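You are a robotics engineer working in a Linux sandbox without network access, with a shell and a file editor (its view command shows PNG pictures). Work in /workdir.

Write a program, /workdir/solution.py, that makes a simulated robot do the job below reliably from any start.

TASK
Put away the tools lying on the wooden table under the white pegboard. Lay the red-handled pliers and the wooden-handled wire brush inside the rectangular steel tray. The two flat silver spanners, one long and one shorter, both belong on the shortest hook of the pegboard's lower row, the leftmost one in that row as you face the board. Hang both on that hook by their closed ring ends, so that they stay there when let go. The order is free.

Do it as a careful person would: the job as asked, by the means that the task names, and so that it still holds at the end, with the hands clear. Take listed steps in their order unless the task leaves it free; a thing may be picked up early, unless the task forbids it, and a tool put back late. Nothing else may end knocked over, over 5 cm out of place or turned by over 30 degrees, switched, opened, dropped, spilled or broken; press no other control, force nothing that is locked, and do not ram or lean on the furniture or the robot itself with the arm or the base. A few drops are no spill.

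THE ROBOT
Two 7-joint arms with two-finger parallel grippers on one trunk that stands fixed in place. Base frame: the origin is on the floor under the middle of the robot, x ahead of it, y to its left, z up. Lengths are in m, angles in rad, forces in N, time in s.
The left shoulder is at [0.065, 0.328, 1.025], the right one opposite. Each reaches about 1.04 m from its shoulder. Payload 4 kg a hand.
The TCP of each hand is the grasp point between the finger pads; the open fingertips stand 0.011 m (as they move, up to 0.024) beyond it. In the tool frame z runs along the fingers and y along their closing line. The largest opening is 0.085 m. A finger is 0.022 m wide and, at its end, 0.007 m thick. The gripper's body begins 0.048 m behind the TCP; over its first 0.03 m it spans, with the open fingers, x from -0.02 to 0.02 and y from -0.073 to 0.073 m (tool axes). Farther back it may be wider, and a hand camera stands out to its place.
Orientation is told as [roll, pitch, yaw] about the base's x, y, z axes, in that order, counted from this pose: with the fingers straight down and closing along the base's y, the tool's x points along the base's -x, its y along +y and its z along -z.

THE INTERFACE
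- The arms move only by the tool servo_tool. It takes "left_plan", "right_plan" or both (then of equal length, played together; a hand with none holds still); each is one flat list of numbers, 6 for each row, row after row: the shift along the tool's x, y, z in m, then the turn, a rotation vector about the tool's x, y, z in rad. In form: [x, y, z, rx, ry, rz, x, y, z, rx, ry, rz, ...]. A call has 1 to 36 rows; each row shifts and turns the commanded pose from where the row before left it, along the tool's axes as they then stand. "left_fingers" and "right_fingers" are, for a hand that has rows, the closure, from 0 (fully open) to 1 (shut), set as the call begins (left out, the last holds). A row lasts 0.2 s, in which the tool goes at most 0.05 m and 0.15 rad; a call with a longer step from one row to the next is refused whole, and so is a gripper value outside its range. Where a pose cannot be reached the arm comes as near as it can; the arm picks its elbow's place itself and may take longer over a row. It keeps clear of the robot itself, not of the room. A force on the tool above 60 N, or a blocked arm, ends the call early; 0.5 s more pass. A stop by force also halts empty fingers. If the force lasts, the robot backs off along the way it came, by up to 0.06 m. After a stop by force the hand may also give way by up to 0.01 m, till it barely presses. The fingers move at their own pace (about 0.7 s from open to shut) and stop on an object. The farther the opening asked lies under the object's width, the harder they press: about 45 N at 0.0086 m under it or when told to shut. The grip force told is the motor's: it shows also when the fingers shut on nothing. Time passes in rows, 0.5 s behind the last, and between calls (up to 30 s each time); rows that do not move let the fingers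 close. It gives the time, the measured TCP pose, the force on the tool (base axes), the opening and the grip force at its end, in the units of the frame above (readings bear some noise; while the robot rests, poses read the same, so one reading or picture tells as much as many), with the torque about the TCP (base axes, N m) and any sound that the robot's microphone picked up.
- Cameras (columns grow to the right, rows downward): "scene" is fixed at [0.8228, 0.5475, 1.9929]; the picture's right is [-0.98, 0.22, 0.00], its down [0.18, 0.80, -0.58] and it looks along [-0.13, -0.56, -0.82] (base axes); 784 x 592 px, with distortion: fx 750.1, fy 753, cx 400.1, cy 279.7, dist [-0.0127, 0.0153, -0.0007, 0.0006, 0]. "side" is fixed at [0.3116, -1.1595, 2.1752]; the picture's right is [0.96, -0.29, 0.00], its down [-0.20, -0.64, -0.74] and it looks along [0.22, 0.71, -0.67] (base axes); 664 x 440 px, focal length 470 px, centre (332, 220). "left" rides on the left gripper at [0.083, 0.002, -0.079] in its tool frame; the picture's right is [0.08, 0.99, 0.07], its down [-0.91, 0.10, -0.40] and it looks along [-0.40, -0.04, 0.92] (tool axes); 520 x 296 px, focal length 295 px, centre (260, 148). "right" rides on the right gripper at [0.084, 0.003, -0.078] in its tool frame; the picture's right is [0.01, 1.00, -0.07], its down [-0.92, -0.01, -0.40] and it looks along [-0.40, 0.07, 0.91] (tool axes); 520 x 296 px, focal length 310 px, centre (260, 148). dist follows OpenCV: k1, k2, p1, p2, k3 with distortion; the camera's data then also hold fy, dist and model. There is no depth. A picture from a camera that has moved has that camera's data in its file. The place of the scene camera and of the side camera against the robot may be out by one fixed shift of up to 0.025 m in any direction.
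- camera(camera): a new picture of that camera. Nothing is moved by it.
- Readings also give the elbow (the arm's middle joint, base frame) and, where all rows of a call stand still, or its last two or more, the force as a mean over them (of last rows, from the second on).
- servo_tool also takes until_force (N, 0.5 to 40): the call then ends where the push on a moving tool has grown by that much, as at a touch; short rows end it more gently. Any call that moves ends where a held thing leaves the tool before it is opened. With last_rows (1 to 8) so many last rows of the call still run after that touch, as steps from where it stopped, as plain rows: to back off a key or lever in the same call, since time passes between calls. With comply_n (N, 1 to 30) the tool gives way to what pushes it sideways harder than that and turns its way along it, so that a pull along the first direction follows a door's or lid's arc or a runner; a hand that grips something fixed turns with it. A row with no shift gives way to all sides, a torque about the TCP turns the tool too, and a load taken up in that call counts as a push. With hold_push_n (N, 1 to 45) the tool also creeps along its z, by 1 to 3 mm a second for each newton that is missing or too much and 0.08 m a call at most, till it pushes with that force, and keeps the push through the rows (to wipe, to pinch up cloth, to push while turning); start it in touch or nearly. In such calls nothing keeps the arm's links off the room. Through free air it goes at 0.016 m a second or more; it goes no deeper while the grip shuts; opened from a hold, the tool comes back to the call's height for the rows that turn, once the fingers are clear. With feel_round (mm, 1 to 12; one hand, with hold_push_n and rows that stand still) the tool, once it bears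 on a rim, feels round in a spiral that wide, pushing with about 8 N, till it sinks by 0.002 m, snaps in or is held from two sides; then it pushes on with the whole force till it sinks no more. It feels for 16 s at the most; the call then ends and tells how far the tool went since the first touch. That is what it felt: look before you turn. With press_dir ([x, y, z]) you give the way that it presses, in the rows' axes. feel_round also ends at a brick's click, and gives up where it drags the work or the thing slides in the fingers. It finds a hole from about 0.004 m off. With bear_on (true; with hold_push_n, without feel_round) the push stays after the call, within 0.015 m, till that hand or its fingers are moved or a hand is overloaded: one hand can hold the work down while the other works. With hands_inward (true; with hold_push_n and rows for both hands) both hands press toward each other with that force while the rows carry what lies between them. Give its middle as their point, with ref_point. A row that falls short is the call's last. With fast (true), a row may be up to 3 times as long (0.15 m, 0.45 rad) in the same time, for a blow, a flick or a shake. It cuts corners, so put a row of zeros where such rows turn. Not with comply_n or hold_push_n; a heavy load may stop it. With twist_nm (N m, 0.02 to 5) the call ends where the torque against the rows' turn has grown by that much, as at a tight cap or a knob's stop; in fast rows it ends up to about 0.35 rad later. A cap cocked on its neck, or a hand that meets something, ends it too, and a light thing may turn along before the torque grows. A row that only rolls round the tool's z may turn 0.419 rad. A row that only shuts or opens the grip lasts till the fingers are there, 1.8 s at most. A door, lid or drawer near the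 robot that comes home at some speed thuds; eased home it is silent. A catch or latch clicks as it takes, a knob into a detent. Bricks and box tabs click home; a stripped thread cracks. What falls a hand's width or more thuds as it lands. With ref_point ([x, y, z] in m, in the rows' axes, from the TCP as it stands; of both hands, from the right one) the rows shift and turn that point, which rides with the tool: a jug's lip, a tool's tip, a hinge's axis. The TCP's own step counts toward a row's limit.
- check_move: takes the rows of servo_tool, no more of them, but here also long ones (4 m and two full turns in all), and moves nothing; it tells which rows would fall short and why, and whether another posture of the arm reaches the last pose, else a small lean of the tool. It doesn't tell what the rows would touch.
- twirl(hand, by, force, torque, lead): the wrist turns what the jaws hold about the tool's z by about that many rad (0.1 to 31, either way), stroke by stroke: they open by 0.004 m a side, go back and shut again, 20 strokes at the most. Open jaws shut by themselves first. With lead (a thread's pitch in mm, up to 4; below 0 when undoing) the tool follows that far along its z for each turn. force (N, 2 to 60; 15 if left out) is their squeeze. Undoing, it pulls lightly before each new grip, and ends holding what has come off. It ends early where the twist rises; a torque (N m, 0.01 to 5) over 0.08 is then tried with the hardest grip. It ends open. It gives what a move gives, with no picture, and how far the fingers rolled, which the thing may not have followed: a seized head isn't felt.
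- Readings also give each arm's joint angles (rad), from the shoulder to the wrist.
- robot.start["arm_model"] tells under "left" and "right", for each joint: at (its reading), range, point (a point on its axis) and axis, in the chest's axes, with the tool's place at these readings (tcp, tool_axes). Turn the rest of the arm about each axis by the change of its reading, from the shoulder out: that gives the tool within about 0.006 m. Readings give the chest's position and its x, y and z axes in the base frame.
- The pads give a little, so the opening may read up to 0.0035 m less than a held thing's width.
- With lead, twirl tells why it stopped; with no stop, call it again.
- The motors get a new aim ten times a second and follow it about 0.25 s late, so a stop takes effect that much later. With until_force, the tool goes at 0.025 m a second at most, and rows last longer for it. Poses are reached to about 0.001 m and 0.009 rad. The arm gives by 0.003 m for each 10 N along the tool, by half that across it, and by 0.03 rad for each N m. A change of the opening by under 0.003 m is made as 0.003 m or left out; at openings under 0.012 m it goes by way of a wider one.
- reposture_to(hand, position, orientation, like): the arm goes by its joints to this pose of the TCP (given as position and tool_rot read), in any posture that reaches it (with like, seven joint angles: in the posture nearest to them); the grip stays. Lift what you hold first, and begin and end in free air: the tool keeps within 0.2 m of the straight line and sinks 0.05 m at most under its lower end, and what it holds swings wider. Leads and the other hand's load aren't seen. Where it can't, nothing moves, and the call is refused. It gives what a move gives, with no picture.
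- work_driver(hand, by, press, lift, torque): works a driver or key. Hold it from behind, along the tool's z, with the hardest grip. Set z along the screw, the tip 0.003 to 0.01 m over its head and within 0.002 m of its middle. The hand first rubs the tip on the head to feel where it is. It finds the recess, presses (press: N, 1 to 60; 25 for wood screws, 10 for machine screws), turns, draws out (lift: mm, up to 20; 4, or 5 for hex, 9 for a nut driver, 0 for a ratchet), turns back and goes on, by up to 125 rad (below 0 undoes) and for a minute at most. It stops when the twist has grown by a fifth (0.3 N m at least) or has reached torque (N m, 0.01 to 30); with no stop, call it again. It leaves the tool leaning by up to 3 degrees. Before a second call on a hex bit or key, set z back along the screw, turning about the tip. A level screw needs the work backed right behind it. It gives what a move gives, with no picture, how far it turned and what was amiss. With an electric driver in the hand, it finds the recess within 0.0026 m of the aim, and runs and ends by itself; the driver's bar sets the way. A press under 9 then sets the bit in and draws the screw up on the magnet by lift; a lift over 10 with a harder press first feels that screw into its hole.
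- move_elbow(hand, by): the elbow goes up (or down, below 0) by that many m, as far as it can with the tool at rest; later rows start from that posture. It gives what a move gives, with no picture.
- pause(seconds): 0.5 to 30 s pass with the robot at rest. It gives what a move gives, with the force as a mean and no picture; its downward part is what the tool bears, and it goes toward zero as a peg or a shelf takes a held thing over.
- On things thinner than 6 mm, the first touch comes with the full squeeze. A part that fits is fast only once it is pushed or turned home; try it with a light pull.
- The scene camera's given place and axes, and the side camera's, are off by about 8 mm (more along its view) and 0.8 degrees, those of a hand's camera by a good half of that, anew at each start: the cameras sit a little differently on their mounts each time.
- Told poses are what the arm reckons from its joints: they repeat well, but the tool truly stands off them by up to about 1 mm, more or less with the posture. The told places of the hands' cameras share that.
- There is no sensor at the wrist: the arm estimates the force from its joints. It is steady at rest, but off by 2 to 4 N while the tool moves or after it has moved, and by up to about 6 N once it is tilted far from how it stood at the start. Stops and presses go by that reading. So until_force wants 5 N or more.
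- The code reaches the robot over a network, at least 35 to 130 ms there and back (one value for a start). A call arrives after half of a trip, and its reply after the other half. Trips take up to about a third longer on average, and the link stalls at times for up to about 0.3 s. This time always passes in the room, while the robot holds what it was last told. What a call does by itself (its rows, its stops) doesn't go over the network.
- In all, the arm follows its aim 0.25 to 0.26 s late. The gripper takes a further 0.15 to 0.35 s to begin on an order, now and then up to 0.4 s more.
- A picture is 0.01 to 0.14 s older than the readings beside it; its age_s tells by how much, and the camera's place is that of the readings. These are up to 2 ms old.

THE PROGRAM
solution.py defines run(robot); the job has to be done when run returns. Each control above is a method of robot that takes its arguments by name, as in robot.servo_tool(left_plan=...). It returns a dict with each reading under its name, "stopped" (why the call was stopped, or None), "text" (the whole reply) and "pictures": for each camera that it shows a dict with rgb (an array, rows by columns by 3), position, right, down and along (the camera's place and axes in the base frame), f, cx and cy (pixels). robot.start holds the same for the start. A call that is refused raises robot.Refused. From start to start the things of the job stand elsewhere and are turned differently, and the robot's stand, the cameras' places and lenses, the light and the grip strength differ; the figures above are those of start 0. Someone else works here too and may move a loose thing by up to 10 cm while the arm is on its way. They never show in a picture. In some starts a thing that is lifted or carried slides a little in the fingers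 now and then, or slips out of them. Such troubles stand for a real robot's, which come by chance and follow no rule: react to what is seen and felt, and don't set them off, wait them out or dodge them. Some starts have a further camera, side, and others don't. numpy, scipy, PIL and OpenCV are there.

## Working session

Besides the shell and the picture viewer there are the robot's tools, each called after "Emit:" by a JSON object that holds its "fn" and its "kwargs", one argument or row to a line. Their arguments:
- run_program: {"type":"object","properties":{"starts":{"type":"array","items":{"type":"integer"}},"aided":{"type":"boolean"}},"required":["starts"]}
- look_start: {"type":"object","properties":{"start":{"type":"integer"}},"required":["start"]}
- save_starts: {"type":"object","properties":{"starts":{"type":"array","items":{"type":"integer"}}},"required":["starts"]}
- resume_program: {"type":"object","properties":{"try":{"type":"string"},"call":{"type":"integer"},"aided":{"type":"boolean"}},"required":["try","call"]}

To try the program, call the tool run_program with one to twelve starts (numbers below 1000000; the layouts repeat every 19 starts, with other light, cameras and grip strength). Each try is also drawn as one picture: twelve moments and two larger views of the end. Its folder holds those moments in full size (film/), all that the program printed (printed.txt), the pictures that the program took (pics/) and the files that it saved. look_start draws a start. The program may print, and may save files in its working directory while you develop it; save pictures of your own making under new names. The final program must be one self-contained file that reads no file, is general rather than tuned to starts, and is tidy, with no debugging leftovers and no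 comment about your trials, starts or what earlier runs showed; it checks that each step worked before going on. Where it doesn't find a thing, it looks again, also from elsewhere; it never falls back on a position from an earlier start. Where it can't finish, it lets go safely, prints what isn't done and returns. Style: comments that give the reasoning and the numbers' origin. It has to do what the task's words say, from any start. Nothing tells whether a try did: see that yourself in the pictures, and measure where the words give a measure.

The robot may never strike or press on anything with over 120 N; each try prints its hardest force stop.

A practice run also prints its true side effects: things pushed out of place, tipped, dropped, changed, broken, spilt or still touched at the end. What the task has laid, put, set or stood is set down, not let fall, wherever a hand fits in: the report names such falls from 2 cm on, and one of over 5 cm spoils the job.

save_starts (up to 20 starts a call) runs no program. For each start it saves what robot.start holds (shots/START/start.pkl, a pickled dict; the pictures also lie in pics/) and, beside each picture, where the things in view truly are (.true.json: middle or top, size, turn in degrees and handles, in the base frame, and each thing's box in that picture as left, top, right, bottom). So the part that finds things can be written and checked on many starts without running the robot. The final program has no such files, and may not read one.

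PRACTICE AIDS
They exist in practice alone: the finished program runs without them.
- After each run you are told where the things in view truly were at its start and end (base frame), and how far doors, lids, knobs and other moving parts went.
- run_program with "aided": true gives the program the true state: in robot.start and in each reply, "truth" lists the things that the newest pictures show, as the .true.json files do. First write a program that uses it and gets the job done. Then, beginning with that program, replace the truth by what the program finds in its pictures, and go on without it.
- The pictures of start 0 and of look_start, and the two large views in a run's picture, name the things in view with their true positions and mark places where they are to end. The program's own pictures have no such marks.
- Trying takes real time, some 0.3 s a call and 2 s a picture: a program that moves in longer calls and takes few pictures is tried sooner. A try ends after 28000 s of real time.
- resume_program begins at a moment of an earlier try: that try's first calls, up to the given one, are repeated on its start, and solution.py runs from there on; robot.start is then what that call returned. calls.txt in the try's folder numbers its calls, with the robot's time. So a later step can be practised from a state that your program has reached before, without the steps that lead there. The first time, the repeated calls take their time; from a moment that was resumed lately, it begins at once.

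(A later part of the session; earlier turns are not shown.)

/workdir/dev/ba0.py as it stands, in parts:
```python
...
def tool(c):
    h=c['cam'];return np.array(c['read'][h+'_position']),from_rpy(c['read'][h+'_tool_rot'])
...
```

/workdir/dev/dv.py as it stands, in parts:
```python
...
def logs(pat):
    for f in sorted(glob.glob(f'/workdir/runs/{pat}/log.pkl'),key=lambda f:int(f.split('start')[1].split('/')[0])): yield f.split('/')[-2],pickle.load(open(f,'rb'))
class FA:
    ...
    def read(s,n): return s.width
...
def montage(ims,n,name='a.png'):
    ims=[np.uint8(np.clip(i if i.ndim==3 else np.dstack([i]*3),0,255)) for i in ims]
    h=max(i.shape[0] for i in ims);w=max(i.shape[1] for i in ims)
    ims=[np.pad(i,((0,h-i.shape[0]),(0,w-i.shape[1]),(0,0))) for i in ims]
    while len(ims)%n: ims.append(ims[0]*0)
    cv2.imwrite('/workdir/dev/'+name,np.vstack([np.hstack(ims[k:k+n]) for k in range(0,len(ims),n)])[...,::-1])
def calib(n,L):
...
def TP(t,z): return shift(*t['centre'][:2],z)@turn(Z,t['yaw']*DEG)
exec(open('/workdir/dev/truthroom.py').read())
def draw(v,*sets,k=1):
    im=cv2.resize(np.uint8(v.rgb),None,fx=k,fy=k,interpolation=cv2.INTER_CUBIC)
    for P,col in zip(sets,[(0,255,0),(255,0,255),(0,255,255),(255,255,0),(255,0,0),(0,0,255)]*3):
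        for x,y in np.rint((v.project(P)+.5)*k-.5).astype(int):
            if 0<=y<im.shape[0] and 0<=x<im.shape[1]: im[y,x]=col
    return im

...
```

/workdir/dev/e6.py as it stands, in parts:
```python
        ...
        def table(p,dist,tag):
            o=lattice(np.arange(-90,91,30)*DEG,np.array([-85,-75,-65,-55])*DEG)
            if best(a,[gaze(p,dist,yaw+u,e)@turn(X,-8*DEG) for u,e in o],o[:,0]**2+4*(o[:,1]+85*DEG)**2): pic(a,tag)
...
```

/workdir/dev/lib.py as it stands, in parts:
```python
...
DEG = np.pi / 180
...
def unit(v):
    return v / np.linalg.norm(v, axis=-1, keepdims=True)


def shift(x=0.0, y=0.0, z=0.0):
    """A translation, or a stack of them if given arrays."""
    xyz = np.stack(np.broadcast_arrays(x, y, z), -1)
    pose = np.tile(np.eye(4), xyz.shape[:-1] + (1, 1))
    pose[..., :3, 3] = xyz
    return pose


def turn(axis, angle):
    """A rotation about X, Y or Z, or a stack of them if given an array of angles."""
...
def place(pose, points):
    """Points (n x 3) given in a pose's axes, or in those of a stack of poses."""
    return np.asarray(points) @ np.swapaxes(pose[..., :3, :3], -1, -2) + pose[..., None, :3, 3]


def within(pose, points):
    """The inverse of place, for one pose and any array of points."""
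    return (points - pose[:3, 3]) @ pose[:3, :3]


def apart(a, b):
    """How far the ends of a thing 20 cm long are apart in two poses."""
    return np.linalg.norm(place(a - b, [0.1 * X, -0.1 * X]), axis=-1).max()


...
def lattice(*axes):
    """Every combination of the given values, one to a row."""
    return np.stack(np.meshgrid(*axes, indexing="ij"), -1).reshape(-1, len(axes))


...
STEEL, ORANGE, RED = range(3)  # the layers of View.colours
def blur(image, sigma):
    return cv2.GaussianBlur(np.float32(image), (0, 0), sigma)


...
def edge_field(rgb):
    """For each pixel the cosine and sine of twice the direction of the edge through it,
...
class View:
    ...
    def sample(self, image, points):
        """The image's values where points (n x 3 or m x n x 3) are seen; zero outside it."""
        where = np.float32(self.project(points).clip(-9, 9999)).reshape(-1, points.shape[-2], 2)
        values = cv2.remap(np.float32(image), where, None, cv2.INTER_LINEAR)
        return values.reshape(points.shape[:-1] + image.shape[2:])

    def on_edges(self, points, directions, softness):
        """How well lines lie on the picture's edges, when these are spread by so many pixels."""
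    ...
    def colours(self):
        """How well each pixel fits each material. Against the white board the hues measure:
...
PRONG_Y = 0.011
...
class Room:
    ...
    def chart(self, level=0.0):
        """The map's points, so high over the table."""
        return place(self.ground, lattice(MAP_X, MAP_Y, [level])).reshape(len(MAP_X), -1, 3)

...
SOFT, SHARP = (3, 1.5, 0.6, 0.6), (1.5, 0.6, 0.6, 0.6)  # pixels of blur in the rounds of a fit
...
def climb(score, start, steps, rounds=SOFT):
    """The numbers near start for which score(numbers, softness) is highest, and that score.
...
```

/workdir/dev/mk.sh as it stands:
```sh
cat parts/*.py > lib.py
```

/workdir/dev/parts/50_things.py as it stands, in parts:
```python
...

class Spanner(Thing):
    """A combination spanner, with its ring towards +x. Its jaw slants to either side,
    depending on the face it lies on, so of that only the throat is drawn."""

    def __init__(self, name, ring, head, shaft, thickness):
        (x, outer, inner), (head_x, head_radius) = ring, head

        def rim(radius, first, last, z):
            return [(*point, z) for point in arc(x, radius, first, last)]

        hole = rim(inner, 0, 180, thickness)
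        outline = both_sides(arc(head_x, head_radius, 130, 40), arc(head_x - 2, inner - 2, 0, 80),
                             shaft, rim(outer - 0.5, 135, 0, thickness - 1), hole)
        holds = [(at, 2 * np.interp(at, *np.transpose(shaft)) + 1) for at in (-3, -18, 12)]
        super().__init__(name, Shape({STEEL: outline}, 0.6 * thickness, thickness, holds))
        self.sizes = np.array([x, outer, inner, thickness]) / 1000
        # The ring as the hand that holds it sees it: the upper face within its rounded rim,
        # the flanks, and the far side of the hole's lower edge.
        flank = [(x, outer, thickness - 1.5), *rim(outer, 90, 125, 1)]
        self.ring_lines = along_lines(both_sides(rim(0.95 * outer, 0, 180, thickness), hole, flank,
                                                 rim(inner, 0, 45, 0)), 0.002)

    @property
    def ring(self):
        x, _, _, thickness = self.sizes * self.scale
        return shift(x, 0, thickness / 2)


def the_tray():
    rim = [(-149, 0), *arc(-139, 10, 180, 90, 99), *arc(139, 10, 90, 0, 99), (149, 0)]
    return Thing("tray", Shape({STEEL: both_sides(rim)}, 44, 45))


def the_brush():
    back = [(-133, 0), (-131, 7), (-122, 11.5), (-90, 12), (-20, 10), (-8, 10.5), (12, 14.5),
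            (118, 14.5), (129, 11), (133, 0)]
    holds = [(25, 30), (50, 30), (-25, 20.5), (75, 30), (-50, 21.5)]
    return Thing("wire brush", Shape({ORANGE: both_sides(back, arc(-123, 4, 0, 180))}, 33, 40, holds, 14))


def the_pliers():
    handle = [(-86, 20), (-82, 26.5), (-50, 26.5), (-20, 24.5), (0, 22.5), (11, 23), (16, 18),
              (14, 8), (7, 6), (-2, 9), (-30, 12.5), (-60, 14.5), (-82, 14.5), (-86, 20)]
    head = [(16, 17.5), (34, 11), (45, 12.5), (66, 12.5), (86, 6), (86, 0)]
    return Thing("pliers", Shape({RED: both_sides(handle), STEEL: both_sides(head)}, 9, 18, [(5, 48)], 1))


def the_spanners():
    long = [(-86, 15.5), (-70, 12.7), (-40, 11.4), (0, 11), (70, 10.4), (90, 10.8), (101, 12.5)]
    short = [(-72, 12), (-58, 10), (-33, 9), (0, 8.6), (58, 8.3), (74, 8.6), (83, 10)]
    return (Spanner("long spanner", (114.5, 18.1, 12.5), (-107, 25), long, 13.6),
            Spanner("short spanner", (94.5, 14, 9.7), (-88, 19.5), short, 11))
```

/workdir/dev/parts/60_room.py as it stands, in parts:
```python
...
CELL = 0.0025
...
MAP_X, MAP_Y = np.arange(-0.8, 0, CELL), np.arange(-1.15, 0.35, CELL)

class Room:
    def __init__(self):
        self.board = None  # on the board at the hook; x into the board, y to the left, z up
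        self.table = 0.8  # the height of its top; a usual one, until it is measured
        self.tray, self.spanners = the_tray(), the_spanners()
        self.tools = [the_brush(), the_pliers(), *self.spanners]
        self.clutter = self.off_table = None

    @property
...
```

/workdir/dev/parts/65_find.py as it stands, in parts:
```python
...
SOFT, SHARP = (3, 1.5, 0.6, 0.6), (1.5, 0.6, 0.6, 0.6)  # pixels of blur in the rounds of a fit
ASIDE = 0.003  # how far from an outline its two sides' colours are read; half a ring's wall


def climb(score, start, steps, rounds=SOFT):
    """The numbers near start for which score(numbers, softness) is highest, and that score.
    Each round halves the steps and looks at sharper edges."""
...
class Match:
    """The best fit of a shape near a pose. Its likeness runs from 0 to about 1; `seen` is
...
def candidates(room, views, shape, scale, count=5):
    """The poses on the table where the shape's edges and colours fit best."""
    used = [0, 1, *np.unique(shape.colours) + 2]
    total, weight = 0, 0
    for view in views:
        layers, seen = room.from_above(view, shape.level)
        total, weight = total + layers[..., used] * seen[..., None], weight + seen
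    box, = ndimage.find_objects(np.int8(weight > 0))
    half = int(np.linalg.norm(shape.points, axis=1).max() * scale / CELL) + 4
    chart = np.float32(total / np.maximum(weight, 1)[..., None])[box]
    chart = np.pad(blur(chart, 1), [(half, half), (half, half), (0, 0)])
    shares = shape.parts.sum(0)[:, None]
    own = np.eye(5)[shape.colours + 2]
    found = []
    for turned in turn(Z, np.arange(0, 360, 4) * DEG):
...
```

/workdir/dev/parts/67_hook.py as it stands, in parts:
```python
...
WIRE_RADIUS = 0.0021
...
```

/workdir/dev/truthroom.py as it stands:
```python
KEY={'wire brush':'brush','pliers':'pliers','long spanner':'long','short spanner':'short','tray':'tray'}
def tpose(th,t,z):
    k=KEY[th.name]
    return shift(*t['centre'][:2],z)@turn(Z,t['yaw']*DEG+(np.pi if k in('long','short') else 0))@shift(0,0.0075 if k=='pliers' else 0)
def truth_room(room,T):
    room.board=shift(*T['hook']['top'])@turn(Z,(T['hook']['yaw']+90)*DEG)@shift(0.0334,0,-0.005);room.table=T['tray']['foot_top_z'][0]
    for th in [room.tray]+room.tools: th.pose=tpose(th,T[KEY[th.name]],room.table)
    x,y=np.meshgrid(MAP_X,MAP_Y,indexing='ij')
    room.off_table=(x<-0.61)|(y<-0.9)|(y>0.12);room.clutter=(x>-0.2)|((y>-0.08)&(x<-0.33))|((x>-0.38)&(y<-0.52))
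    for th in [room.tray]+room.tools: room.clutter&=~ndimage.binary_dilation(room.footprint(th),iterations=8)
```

```bash
cd /workdir/dev; cat >> parts/65_find.py <<'E'
def table_height(room, views):
    """The height at which the views agree best on the grain of the wood."""
    grains = []
    for view in views:
        wood = view.clear * (view.colours < [0.4, 0.99, 0.2]).all(2)
        light = np.log(view.rgb.mean(2) + 12)
        grains.append((blur(light, 1.2) - blur(light, 4)).clip(-0.02, 0.02)
                      * cv2.erode(wood, np.ones((15, 15))))
    points = room.chart()[::2, ::3]

    def agreement(rise):
        seen = np.array([view.sample(grain, points + rise * Z) for view, grain in zip(views, grains)])
        return (seen.sum(0) ** 2).sum() / (seen**2).sum()

    rough = max(np.arange(-0.15, 0.1, 0.003), key=agreement)
    return room.table + max(rough + np.arange(-0.003, 0.003, 0.0005), key=agreement)


E
sh mk.sh
cat > t8.py <<'E'
from dv import *
ims=[]
for n,L in [*logs('020_*'),*logs('014_*')]:
    o,vs=calib(n,L);room=Room();truth_room(room,L[0]['T']);tv=[v for v in vs if v.tag=='table'];z0=room.table;t=time.time();room.table=.8
    room.table=table_height(room,tv);print(n,'dz %.1f'%((room.table-z0)*1e3),round(time.time()-t,1))
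    P=room.chart();S=[]
    for v in tv:
        l=v.sample(np.dstack([v.rgb,v.hue,v.colours[...,0],v.clear]),P);seen=cv2.erode(l[...,6],np.ones((7,7)))>.99
        wood=np.median(l[seen&(l[...,5]<.3)][:,3:5],0)
        d=l[...,3:5]-wood;u=unit(wood);odd=np.hypot(d@u/np.linalg.norm(wood)/.35,d@[u[1],-u[0]]/.04)
        g=np.abs(np.gradient(blur(np.log(l[...,:3].mean(2)+12),.8),axis=1))/.025
        S.append(np.where(seen[...,None],np.dstack([odd,g,g*0]),np.nan))
    S=np.nan_to_num(np.nanmean(np.minimum(S,2),0),nan=.5);ims.append((S*127)[::-1,::-1])
montage(ims[:9],3)
E
python t8.py 2>/dev/null
```

```text
020_start40 dz 1.0 0.5
020_start41 dz 0.5 0.5
020_start42 dz -2.0 0.5
020_start43 dz -0.5 0.5
020_start47 dz 6.0 0.5
020_start48 dz 3.0 0.5
020_start51 dz -0.5 0.5
020_start53 dz 3.0 0.5
014_start1 dz -3.5 0.5
014_start11 dz -1.0 0.5
```

View /workdir/dev/a.png

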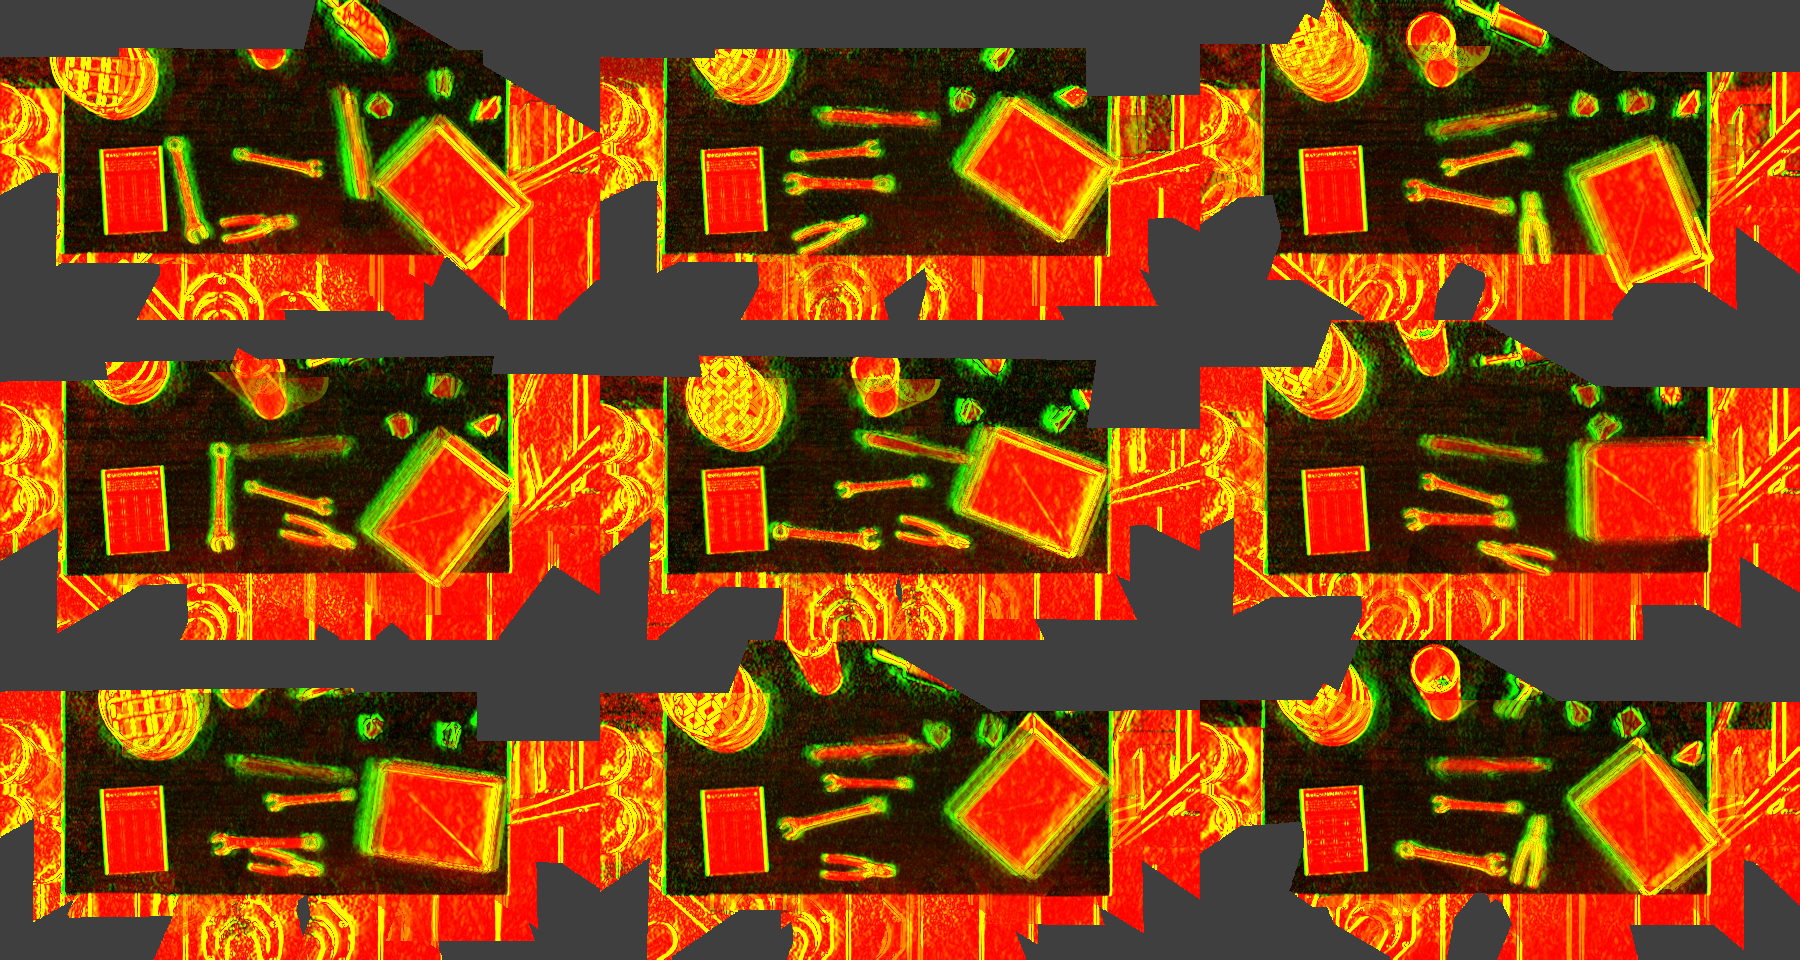

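```bash
cd /workdir/dev; python - <<'E'
s=open('parts/60_room.py').read()
a=s.index('class Room:')
s=s[:a]+'''def distance_from(mask):
    return ndimage.distance_transform_edt(~mask) * CELL


def grown(mask, by):
    return distance_from(mask) <= by


def wider_than(mask, width):
    return grown(~grown(~mask, width / 2), width / 2)


class Room:
    def __init__(self):
        self.board = None  # on the board at the hook; x into the board, y to the left, z up
        self.table = 0.8  # the height of its top; a usual one, until it is measured
        self.tray, self.spanners = the_tray(), the_spanners()
        self.tools = [the_brush(), the_pliers(), *self.spanners]
        self.hung = []
        # Maps: where the table isn't known to be bare, where what covers it is grey or white,
        # and what lies off the table or beyond its two ends.
        self.covered = np.ones((len(MAP_X), len(MAP_Y)), bool)
        self.pale, self.off_table, self.beside_table = np.zeros((3, *self.covered.shape), bool)

    @property
    def ground(self):
        """The hook's axes, lowered to the table."""
        return shift(z=self.table - self.board[2, 3]) @ self.board

    def chart(self, level=0.0):
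        """The map's points, so high over the table."""
        return place(self.ground, lattice(MAP_X, MAP_Y, [level])).reshape(len(MAP_X), -1, 3)

    def from_above(self, view, image, level=0.0):
        """An image of a view laid on the map, and where it shows the map."""
        layers = view.sample(np.dstack([image, view.clear]), self.chart(level))
        return layers[..., :-1], cv2.erode(layers[..., -1], np.ones((7, 7))) > 0.99

    def cells(self, points):
        x, y, _ = np.moveaxis(within(self.board, points), -1, 0)
        return tuple(np.clip(np.rint((v - axis[0]) / CELL).astype(int), 0, len(axis) - 1)
                     for v, axis in ((x, MAP_X), (y, MAP_Y)))

    def mask_of(self, points):
        mask = np.zeros_like(self.covered)
        mask[self.cells(points)] = True
        return mask

    def lying(self, but=None):
        return [tool for tool in self.tools if tool is not but and tool.pose is not None]

    def note_clutter(self, views):
        """Map what these views show on the table besides the tools and the tray. Bare wood
        has one hue, and no sharp edges across its grain, which runs along the board."""
        odd, pale, weight, known = 0, 0, 0, False
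        things = [self.tray, *self.lying()]
        for view in views:
            light = np.log(view.rgb.mean(2) + 12)
            layers, seen = self.from_above(view, np.dstack(
                [view.hue, view.colours[..., STEEL], blur(light, 1) - blur(light, 4)]))
            hue, steel, detail = layers[..., :2], layers[..., 2], layers[..., 3]
            if (seen & (steel < 0.3)).sum() < 2000:
                continue
            wood = np.median(hue[seen & (steel < 0.3)], 0)
            # Sheen on the wood weakens its hue by up to a third, but doesn't turn it.
            weaker, turned = hue @ wood / (wood @ wood) - 1, hue @ unit(wood[::-1] * [1, -1])
            unlike = np.max(np.abs([weaker / 0.45, turned / 0.05, np.gradient(detail, axis=1) / 0.018]), 0)
            eye, hidden = view.pose[:3, 3], []
            for thing in things:
                hidden += [eye + (body(thing) - eye) / (1 - share * thing.shape.top / (eye[2] - self.table))
                           for share in (0, 0.5, 1)]
            hidden = grown(self.mask_of(np.vstack(hidden)), 0.012)
            known, seen = known | (seen & hidden), seen & ~hidden
            odd, pale, weight = odd + seen * np.minimum(unlike, 1.7), pale + seen * steel, weight + seen
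        found = ~grown(~grown(wider_than(odd > weight, 0.005), 0.015), 0.015)
        self.covered = np.where(weight > 0, wider_than(found, 0.015), self.covered & ~known)
        self.pale = np.where(weight > 0, pale > 0.5 * weight, self.pale)

    def note_table_edges(self):
        """The table is the rectangle of those rows and columns that are a good part bare."""
        bare = wider_than(~self.covered, 0.04) & ~grown(self.mask_of(body(self.tray)), 0.03)
        rows, columns = (np.flatnonzero(count > 0.15 * count.max()) for count in (bare.sum(1), bare.sum(0)))
        self.beside_table[:], self.off_table[:] = True, True
        self.beside_table[:, columns[0]:columns[-1]] = False
        self.off_table[rows[0]:, columns[0]:columns[-1]] = False

    def obstacles(self, but):
        """For each obstacle, the map of the distance from it, and its height. Heights of
        clutter go by its looks: wide and white is paper, wide and coloured a cup or sieve, and
        the rest stones or a scoop. Furniture may stand next to the table's ends."""
        clutter = self.covered & ~self.off_table & ~grown(self.mask_of(body(but)), 0.012)
        clutter &= ~grown(wider_than(clutter & self.pale, 0.09), 0.025)
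        found = [(self.mask_of(body(tool)), tool.shape.top) for tool in self.lying(but)]
        found += [(self.mask_of(place(self.tray.pose, self.tray.outline)), self.tray.shape.top),
                  (clutter, 0.035), (wider_than(clutter & ~self.pale, 0.06), 0.12),
                  (~grown(~self.beside_table, 0.04), 1.0)]
        return [(distance_from(mask), top) for mask, top in found if mask.any()]

    def bare_distance(self, but=None):
        taken = self.mask_of(np.vstack([body(thing) for thing in [self.tray, *self.lying(but)]]))
        return distance_from(self.covered | self.off_table | taken)

    def lies_in_tray(self, tool):
        if tool.pose is None:
            return False
        points = within(self.tray.pose, place(tool.pose, tool.outline))
        return (np.abs(points) < np.abs(self.tray.outline).max(0))[:, :2].all()


'''
open('parts/60_room.py','w').write(s)
s=open('parts/50_things.py').read()
s=s.replace('''class Spanner(Thing)''','''def body(thing):
    """Points that fill a thing's outline where it lies, by strokes from there to its axis."""
    outline = thing.shape.points * thing.scale
    shares = np.linspace(0, 1, int(np.abs(outline[:, 1]).max() / 0.001))
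    outline = np.vstack([outline, outline + 0.0012 * thing.shape.directions])
    return place(thing.pose, np.vstack([outline * [1, share, 1] for share in shares]))


class Spanner(Thing)''')
open('parts/50_things.py','w').write(s)
s=open('parts/65_find.py').read()
s=s.replace('''        layers, seen = room.from_above(view, shape.level)
''','''        layers, seen = room.from_above(view, np.dstack([view.rgb, view.colours]), shape.level)
        layers = np.dstack([edge_field(layers[..., :3]), layers[..., 3:]])
''')
s=s.replace('''def table_height''','''def locate(room, views):
    """Update the things that these views should show; one that isn't there loses its pose.
    The best matches go first and claim their place, so that no thing is taken for another."""
    taken, matches = np.zeros_like(room.covered), []
    for thing in (room.tray, *(tool for tool in room.tools if tool not in room.hung)):
        old = None if thing.pose is None else Match(views, thing.shape, thing.pose, thing.scale)
        if old and old.seen < IN_SIGHT:
            if thing is not room.tray:
                taken |= room.mask_of(body(thing))
            continue
        thing.pose, found = None, [old] if old else []
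        if not old or old.likeness < SURE:
            found += [Match(views, shape, pose, thing.scale) for shape in thing.shapes
                      for pose in candidates(room, views, shape, thing.scale)]
        matches += [(match, thing) for match in found
                    if match.seen >= IN_SIGHT and match.likeness > LIKELY]
    for match, thing in sorted(matches, key=lambda entry: -entry[0].likeness):
        ground = room.mask_of(body(match)) & (thing is not room.tray)
        if thing.pose is None and (ground & taken).sum() <= 0.4 * ground.sum():
            thing.shape, thing.pose, thing.scale = match.shape, match.pose, match.scale
            thing.likeness = match.likeness  # DEV
            taken |= ground


def table_height''')
s=s.replace('''half a ring's wall
''','''half a ring's wall
# A thing matches itself with a likeness of 0.45 to 0.9, and anything else with up to 0.38.
LIKELY, SURE = 0.38, 0.6
IN_SIGHT = 0.6
''')
open('parts/65_find.py','w').write(s)
s=open('truthroom.py').read()
a=s.index("    room.off_table=")
s=s[:a]+'''    room.beside_table=(y<-0.92)|(y>0.19);room.off_table=(x<-0.63)|room.beside_table;room.covered=(x>-0.2)|((y>-0.06)&(x<-0.36))|((x>-0.3)&(y<-0.52));room.pale=(x<-0.2)
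    for th in [room.tray]+room.tools: room.covered&=~grown(room.mask_of(body(th)),.02)
'''
open('truthroom.py','w').write(s)
E
sh mk.sh
cat >> dv.py <<'E'
def roommap(room):
    O=room.obstacles(room.tray);im=np.zeros(room.covered.shape+(3,));im[room.covered]=70;im[room.off_table]=(0,0,90)
    for d,top in O: im[d==0]={0.035:(255,160,0),0.12:(255,0,0),1.0:(120,0,120)}.get(top,(0,255,0))
    return im[::-1,::-1]
E
cat > t8.py <<'E'
from dv import *
ims=[]
for n,L in [*logs('020_*'),*logs('014_*')]:
    o,vs=calib(n,L);tr=Room();truth_room(tr,L[0]['T']);tv=[v for v in vs if v.tag=='table'];t=time.time()
    room=Room();room.board=tr.board;room.table=tr.table;locate(room,tv);t1=time.time();room.note_clutter(tv);room.note_table_edges()
    print(n,[(round(a.likeness,2).item(),round(np.linalg.norm((a.pose-b.pose)[:3,3])*1e3)) for a,b in zip([room.tray]+room.tools,[tr.tray]+tr.tools)],round(t1-t,1),round(time.time()-t1,1))
    ims.append(roommap(room))
montage(ims[:9],3)
E
python t8.py
```

```text
020_start40 [(0.51, 5), (0.74, 2), (0.72, 1), (0.58, 3), (0.57, 2)] 14.5 0.3
020_start41 [(0.6, 1), (0.59, 3), (0.72, 2), (0.57, 3), (0.51, 2)] 13.2 0.3
020_start42 [(0.45, 3), (0.59, 4), (0.76, 0), (0.62, 1), (0.59, 1)] 14.5 0.2
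020_start43 [(0.63, 1), (0.45, 1), (0.78, 2), (0.62, 2), (0.55, 2)] 12.6 0.2
020_start47 [(0.67, 1), (0.61, 3), (0.79, 0), (0.58, 0), (0.52, 2)] 12.6 0.2
020_start48 [(0.66, 1), (0.62, 3), (0.78, 1), (0.58, 2), (0.56, 1)] 14.8 0.2
020_start51 [(0.63, 1), (0.45, 3), (0.79, 1), (0.61, 0), (0.56, 1)] 13.2 0.2
020_start53 [(0.66, 2), (0.66, 4), (0.78, 2), (0.51, 5), (0.5, 2)] 13.7 0.2
014_start1 [(0.62, 1), (0.58, 3), (0.75, 1), (0.55, 3), (0.55, 1)] 14.9 0.2
014_start11 [(0.64, 2), (0.73, 2), (0.78, 1), (0.6, 1), (0.56, 1)] 12.9 0.2
```

View /workdir/dev/a.png

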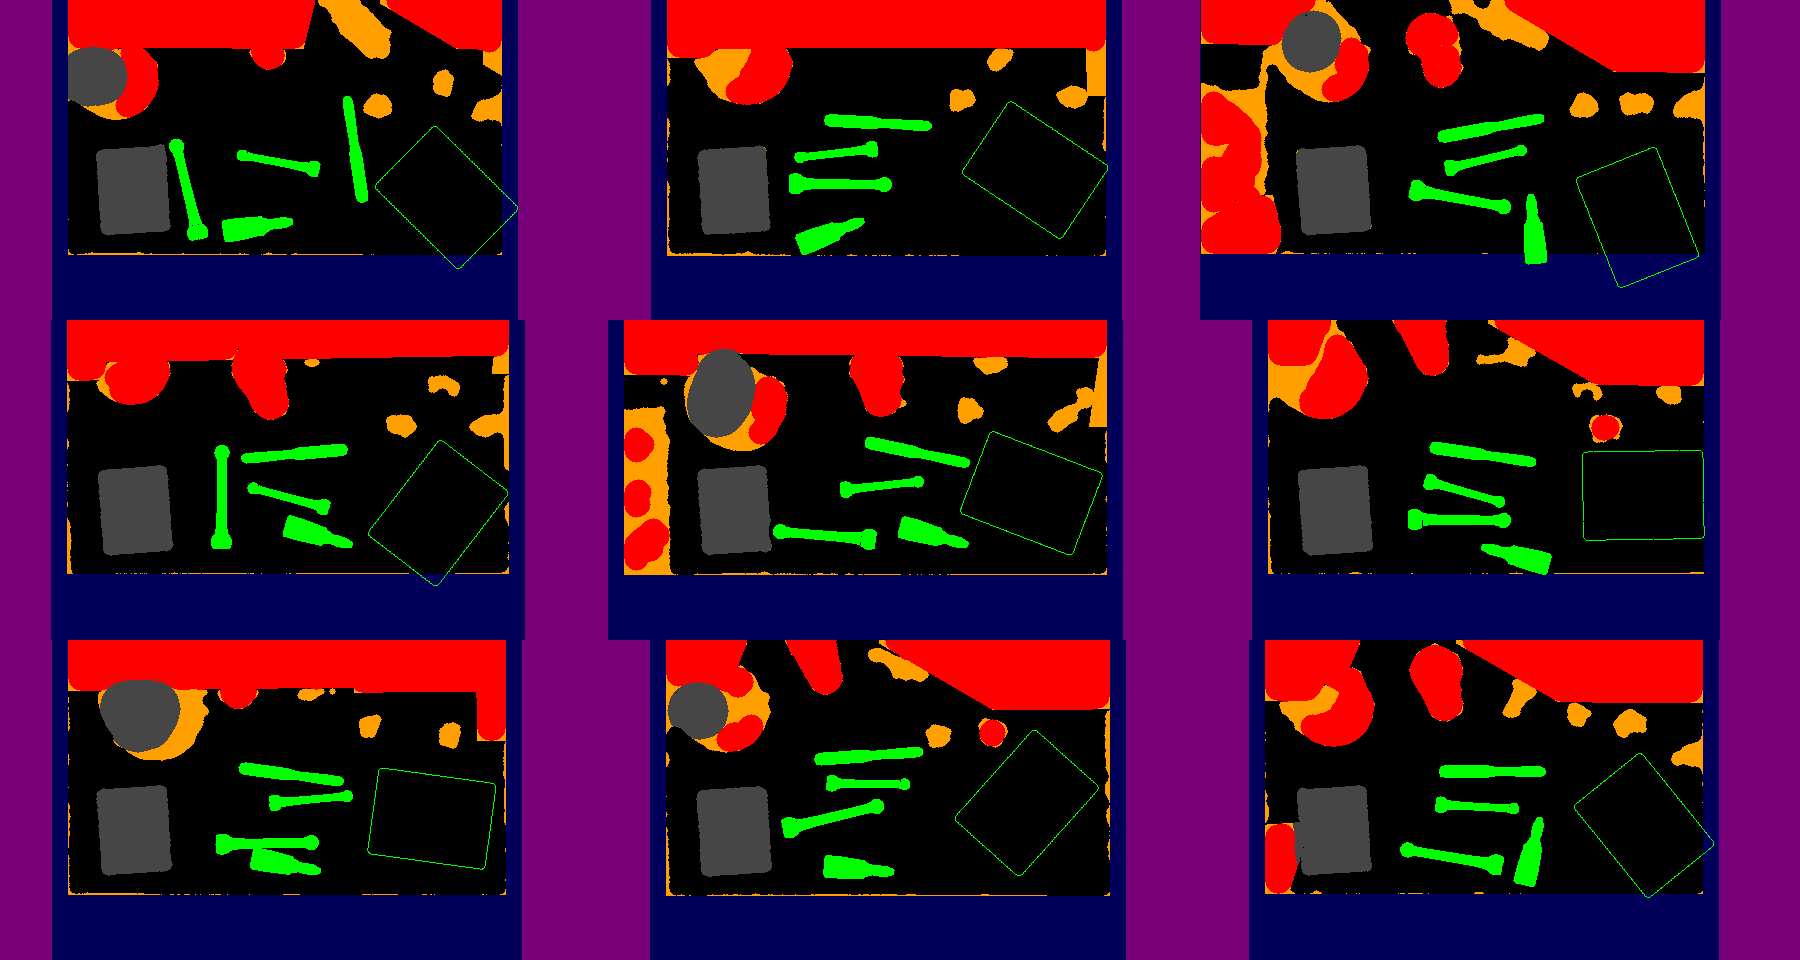

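```bash
cd /workdir/dev; python - <<'E'
s=open('parts/60_room.py').read()
s=s.replace("blur(light, 1) - blur(light, 4)]))","light, blur(light, 1) - blur(light, 4)]))")
s=s.replace("hue, steel, detail = layers[..., :2], layers[..., 2], layers[..., 3]","hue, (steel, light, detail) = layers[..., :2], np.moveaxis(layers[..., 2:], -1, 0)")
s=s.replace('''            if (seen & (steel < 0.3)).sum() < 2000:
                continue
            wood = np.median(hue[seen & (steel < 0.3)], 0)
''','''            wooden = seen & (steel < 0.3)
            if wooden.sum() < 2000:
                continue
            wood, white = np.median(hue[wooden], 0), steel * (light > np.median(light[wooden]))
''')
s=s.replace("pale + seen * steel","pale + seen * white").replace("where what covers it is grey or white","where what covers it is white")
s=s.replace("odd, pale, weight, known = 0, 0, 0, False","(odd, pale, weight), known = np.zeros((3, *self.covered.shape)), np.zeros_like(self.covered)")
s=s.replace('''        """The table is the rectangle of those rows and columns that are a good part bare."""
        bare = wider_than(~self.covered, 0.04) & ~grown(self.mask_of(body(self.tray)), 0.03)
''','''        """The table is the rectangle about the largest bare patch, less what overhangs it."""
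        patches, _ = ndimage.label(wider_than(~self.covered, 0.04))
        bare = patches == np.bincount(patches[patches > 0]).argmax()
        bare &= ~grown(self.mask_of(body(self.tray)), 0.03)
''')
s=s.replace('''self.covered & ~self.off_table & ~grown(self.mask_of(body(but)), 0.012)''','''self.covered & ~grown(self.off_table | self.mask_of(body(but)), 0.015)''')
s=s.replace("(wider_than(clutter & ~self.pale, 0.06), 0.12)","(clutter & grown(wider_than(clutter, 0.08), 0.04), 0.12)").replace("wide and coloured a cup or sieve","anything else that is wide a cup or sieve")
open('parts/60_room.py','w').write(s)
E
cat >> parts/67_hook.py <<'E'
def hanging_likeness(view, board, spanner):
    """How well the picture shows the spanner hanging on the hook. Its open end counts as much
    as the rest, as only that tells the two spanners apart."""
    shape, inner = spanner.shape, spanner.sizes[2]

    def score(numbers, softness):
        x, y, z, swing, swivel = numbers
        poses = (board @ shift(x, y, z + WIRE_RADIUS - inner) @ turn(X, swing) @ turn(Z, swivel)
                 @ turn(Y, -np.pi / 2) @ np.linalg.inv(spanner.ring))
        fit = view.on_edges(place(poses, spanner.outline),
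                            shape.directions @ np.swapaxes(poses[:, :3, :3], 1, 2), softness)
        return np.sqrt((fit @ shape.parts[:2].T).clip(0).prod(1))

    tries = lattice(np.arange(-0.05, -0.005, 0.01), np.arange(-0.018, 0.019, 0.002), [-0.002, 0.003],
                    np.arange(-5, 5.1, 0.7) * DEG, [0])
    best, likeness = climb(score, tries[score(tries.T, 1.5).argmax()], [0.004, 0.001, 0.001, 0.006, 0.2], SHARP)
    hanging_likeness.best = best  # DEV
    return likeness


E
sh mk.sh
cat > t18.py <<'E'
from dv import *
for n,L in [*logs('020_*'),*logs('014_*')]:
    o,vs=calib(n,L);room=Room();truth_room(room,L[0]['T']);out=[n]
    for v in [v for v in vs if v.tag=='board'][1:2]+[v for v in vs if v.tag=='hung']:
        t=time.time();out.append(v.tag+' %.2f %.2f |'%tuple(hanging_likeness(v,room.board,s) for s in room.spanners))
    print(*out,hanging_likeness.best*1e3,round(time.time()-t,1))
E
python t18.py; python t8.py >/dev/null; python -c "
import cv2;i=cv2.imread('a.png');cv2.imwrite('a.png',cv2.resize(i,None,fx=.6,fy=.6,interpolation=cv2.INTER_AREA))"
```

```text
020_start40 board 0.00 0.04 | hung 0.42 0.28 | hung 0.35 0.35 | [-29.    -6.75  -1.     5.97   0.  ] 0.3
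020_start41 board 0.01 0.05 | hung 0.00 0.23 | hung 0.38 0.42 | [ -30.    -14.25   -2.12  -42.9  -275.  ] 0.3
020_start42 board 0.00 0.06 | hung 0.36 0.30 | hung 0.31 0.36 | [-41.5  -12.88   3.25  14.22   0.  ] 0.3
020_start43 board 0.00 0.04 | hung 0.37 0.21 | hung 0.30 0.34 | [-41.   -12.63   2.    14.22  25.  ] 0.3
020_start47 board 0.05 0.05 | hung 0.37 0.24 | hung 0.36 0.42 | [ -27.5   -15.     -1.63  -42.9  -400.  ] 0.3
020_start48 board 0.02 0.05 | hung 0.40 0.24 | hung 0.37 0.36 | [-16.5   -2.63  -2.88   3.5  100.  ] 0.3
020_start51 board 0.05 0.05 | hung 0.41 0.32 | hung 0.34 0.43 | [ -29.    -13.63   -0.75  -46.65 -200.  ] 0.3
020_start53 board 0.01 0.04 | hung 0.43 0.30 | hung 0.37 0.34 | [-31.5   -4.13  -1.38   1.47   0.  ] 0.3
014_start1 board 0.00 0.00 | hung 0.39 0.28 | hung 0.34 0.35 | [-26.5   -5.25   0.12   4.25 -25.  ] 0.3
014_start11 board 0.05 0.06 | hung 0.38 0.27 | hung 0.30 0.32 | [-38.5   -8.25   3.88 -16.75 -25.  ] 0.3
```

View /workdir/dev/a.png

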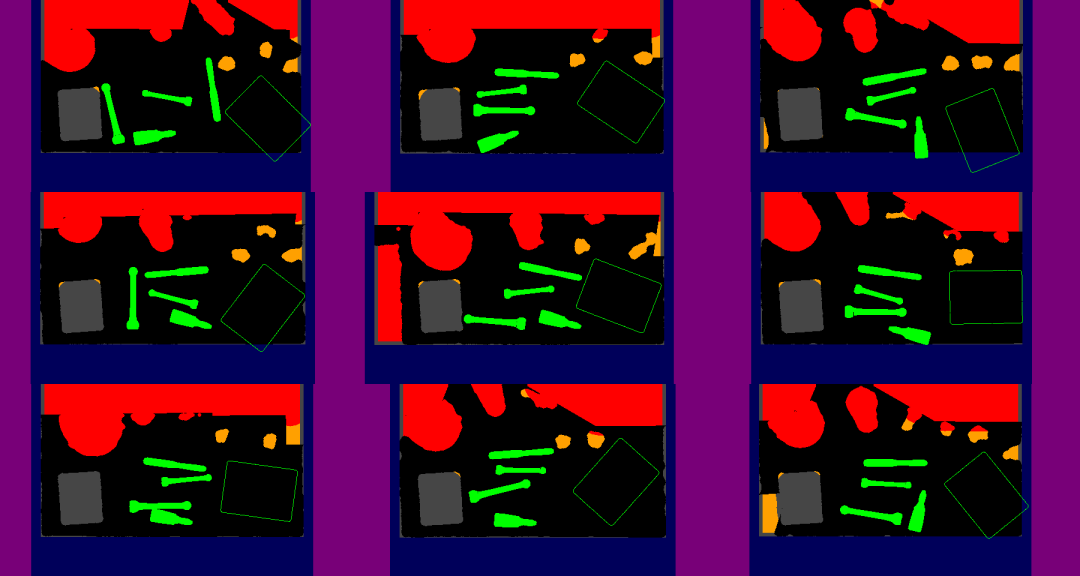

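```bash
cd /workdir/runs/020_start41; cat printed.txt | cut -c1-400; grep -n -i -E "block|refus|stopp" calls.txt | cut -c1-260| head -20; head -c 900 calls.txt; grep -c . calls.txt; cat ../020_start*/calls.txt | grep -c reposture
```

```text
survey 154.7
brush r 45 | w30.1 F31 | dz2 | tilt0
pliers r 0 | w49.3 F30 | dz2 | tilt1
   MOVED long spanner 0.024
long l 50 | w22.4 F31 | pre x4 z-159 a-3 | LOST@332 e commanded pose is now the measured one | lost
missed hung left [-0.4  0.5  0.   1.8  0.7 -1.2 -0.5] [ 0.6  1.6  3.  -0.2 -3.6  1.5  0.4] stopped in row 2 (left hand): the arm was blocked (forearm on something outside); the commanded pose is now the measured one
long l 50 | w22.4 F30 | up x-1 z-2 a3 | pre x1 z-3 a7 | on1 x-1 z-6 a10 | bear1 dz-6 x-0 z-7 a10 | [ -29.   10. -121.]
short l 0 | w17.6 F30 | up x-0 z-151 a1 | LOST@430 e commanded pose is now the measured one | lost
short l 0 | w17.6 F30 | up x1 z-151 a1 | LOST@456  | lost
short l 0 | w17.6 F30 | over x-0 z0 a1 | dz0
short l 50 | w17.6 F31 | bear1 dz-2 x-2 z-2 a2 | [-43. -12. -97.]
1 5.9 s reposture_to
2 9.7 s servo_tool
3 13.4 s servo_tool
4 19.0 s reposture_to
5 21.7 s servo_tool
6 24.2 s servo_tool
7 27.0 s reposture_to
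8 27.2 s camera
9 29.2 s servo_tool
10 29.5 s camera
11 31.5 s servo_tool
12 31.8 s camera
13 31.9 s camera
14 37.2 s servo_tool
15 37.6 s camera
16 40.6 s servo_tool
17 43.3 s servo_tool
18 43.6 s camera
19 45.8 s servo_tool
20 47.7 s servo_tool
21 50.5 s reposture_to
22 50.7 s camera
23 52.9 s servo_tool
24 55.1 s servo_tool
25 55.5 s camera
26 58.1 s servo_tool
27 59.5 s servo_tool
28 59.7 s camera
29 61.1 s servo_tool
30 63.1 s servo_tool
31 64.9 s servo_tool
32 66.2 s servo_tool
33 66.5 s camera
34 67.8 s servo_tool
35 70.0 s servo_tool
36 72.7 s reposture_to
37 75.6 s servo_tool
38 77.2 s reposture_to
39 78.7 s servo_tool
40 79.0 s camera
41 80.4 s servo_tool
42 82.5 s servo_tool
43 84.3 s servo_tool
44 85.8 s servo_tool
45 86.1 s camera
46300
239
```

```bash
cd /workdir/dev; sed -i 's/wider_than(clutter & self.pale, 0.09), 0.025)/wider_than(clutter \& self.pale, 0.08), 0.04)/' parts/60_room.py; sh mk.sh
cat > t18.py <<'E'
from dv import *
def hl(view,board,spanner,P,D,sw):
    inner=spanner.sizes[2]
    def score(numbers, softness):
        x, y, z, swing, swivel = numbers
        poses = (board @ shift(x, y, z + WIRE_RADIUS - inner) @ turn(X, swing) @ turn(Z, swivel)
                 @ turn(Y, -np.pi / 2) @ np.linalg.inv(spanner.ring))
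        hl.p=poses[0]
        return view.on_edges(place(poses, P),D @ np.swapaxes(poses[:, :3, :3], 1, 2), softness).mean(1)
    tries = lattice(np.arange(-0.05, -0.005, 0.004), np.arange(-0.018, 0.019, 0.0015), [-0.003,0, 0.003,.006],sw, [0])
    best, likeness = climb(score, tries[score(tries.T, 1.5).argmax()], [0.002, 0.001, 0.001, 0.006, 0.2], SHARP);score(best[:,None],1.5)
    return likeness,best,place(hl.p,P)
ims=[]
for n,L in [*logs('020_*'),*logs('014_*')]:
    o,vs=calib(n,L);room=Room();truth_room(room,L[0]['T']);out=[n]
    for v in [v for v in vs if v.tag=='hook'][3:]+[v for v in vs if 'back' in v.tag]:
        R=[hl(v,room.board,s,*s.ring_lines,[0]) for s in room.spanners];out.append(v.tag+' %.2f %.2f |'%(R[0][0],R[1][0]))
    ims.append(draw(v,R[0][2],R[1][2],k=2)[:330,370:670])
    print(*out)
montage(ims,5)
E
python t18.py
```

```text
020_start40 hook 0.13 0.23 | long back 0.39 0.23 | short back 0.31 0.33 |
020_start41 hook 0.11 0.19 | long back 0.36 0.21 | short back 0.27 0.33 |
020_start42 hook 0.12 0.23 | long back 0.36 0.24 | short back 0.29 0.21 |
020_start43 hook 0.12 0.18 | long back 0.40 0.23 | short back 0.34 0.32 |
020_start47 hook 0.11 0.20 | long back 0.37 0.22 | short back 0.33 0.30 |
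020_start48 hook 0.13 0.23 | long back 0.35 0.21 | short back 0.30 0.26 |
020_start51 hook 0.12 0.19 | long back 0.39 0.21 | short back 0.29 0.32 |
020_start53 hook 0.13 0.21 | long back 0.39 0.23 | short back 0.32 0.23 |
014_start1 hook 0.12 0.23 | long back 0.33 0.19 | short back 0.27 0.23 |
014_start11 long back 0.36 0.24 | short back 0.33 0.32 |
```

View /workdir/dev/a.png

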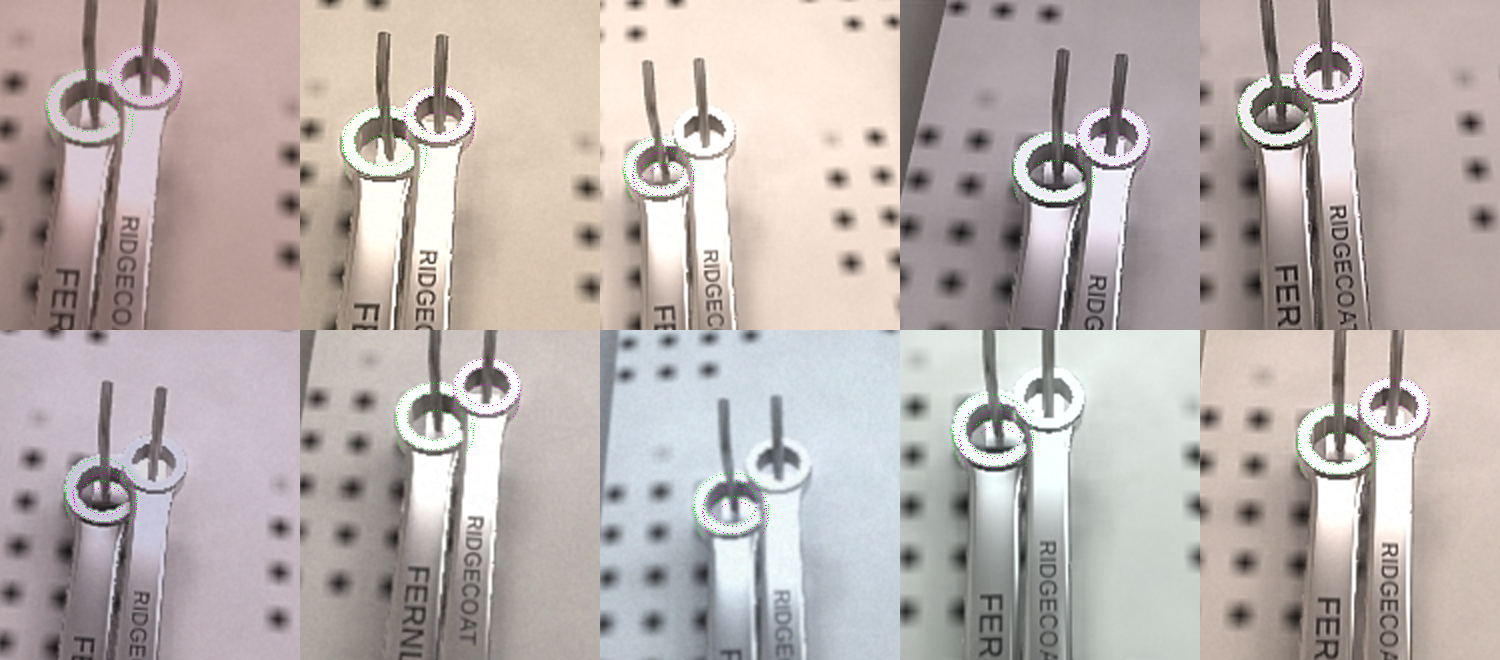

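```bash
cd /workdir/dev; python - <<'E'
s=open('parts/67_hook.py').read()
a=s.index('def hanging_likeness')
s=s[:a]+'''def hanging_likeness(view, board, spanner):
    """How well the picture shows the spanner hanging from its prong. Each of its two flanks
    has to fit, as one of them may be the other spanner's."""
    inner, left = spanner.sizes[2], spanner.outline[:, 1] > 0

    def score(numbers, softness):
        x, y, z, swing, swivel = numbers
        poses = (board @ shift(x, spanner.prong + y, z + WIRE_RADIUS - inner) @ turn(X, swing)
                 @ turn(Z, swivel) @ turn(Y, -np.pi / 2) @ np.linalg.inv(spanner.ring))
        fit = view.on_edges(place(poses, spanner.outline),
                            spanner.shape.directions @ np.swapaxes(poses[:, :3, :3], 1, 2), softness)
        return np.minimum(fit[:, left].mean(1), fit[:, ~left].mean(1))

    tries = lattice(np.arange(-0.05, -0.005, 0.01), np.arange(-0.004, 0.005, 0.001), [-0.002, 0.003],
                    np.arange(-5, 5.1, 0.7) * DEG, [0])
    return climb(score, tries[score(tries.T, 1.5).argmax()], [0.003, 0, 0.001, 0.006, 0.2], SHARP)[1]


'''
open('parts/67_hook.py','w').write(s)
s=open('parts/50_things.py').read()
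s=s.replace("def __init__(self, name, ring, head, shaft, thickness):","def __init__(self, name, ring, head, shaft, thickness, prong):").replace("        self.sizes = np","        self.prong = prong\n        self.sizes = np").replace("long, 13.6)","long, 13.6, PRONG_Y)").replace("short, 11)","short, 11, -PRONG_Y)")
open('parts/50_things.py','w').write(s)
E
sh mk.sh
cat > t18.py <<'E'
from dv import *
for n,L in [*logs('020_*'),*logs('014_*')]:
    o,vs=calib(n,L);room=Room();truth_room(room,L[0]['T']);out=[n]
    for v in [v for v in vs if v.tag=='board'][1:2]+[v for v in vs if v.tag=='hung']:
        out.append(v.tag+' %+.2f: %.2f %.2f |'%(within(room.board,v.pose[:3,3])[1],*[hanging_likeness(v,room.board,s) for s in room.spanners]))
    print(*out)
E
python t18.py
```

```text
020_start40 board +0.00: 0.03 0.00 | hung -0.15: 0.39 0.33 | hung -0.15: 0.24 0.38 |
020_start41 board +0.01: 0.03 0.03 | hung +0.01: 0.30 0.14 | hung +0.15: 0.28 0.32 |
020_start42 board +0.09: 0.02 0.04 | hung -0.15: 0.30 0.27 | hung -0.15: 0.22 0.37 |
020_start43 board +0.05: 0.02 0.03 | hung -0.15: 0.32 0.26 | hung -0.15: 0.17 0.33 |
020_start47 board -0.01: 0.02 0.03 | hung +0.15: 0.39 0.17 | hung +0.15: 0.31 0.33 |
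020_start48 board +0.07: 0.04 0.03 | hung -0.15: 0.34 0.31 | hung -0.15: 0.19 0.35 |
020_start51 board +0.00: 0.03 0.03 | hung +0.15: 0.34 0.17 | hung +0.15: 0.37 0.32 |
020_start53 board +0.06: 0.01 0.03 | hung -0.15: 0.40 0.37 | hung -0.15: 0.19 0.35 |
014_start1 board +0.11: 0.01 0.03 | hung -0.15: 0.36 0.34 | hung -0.15: 0.22 0.37 |
014_start11 board +0.03: 0.06 0.05 | hung -0.15: 0.33 0.25 | hung -0.15: 0.18 0.28 |
```

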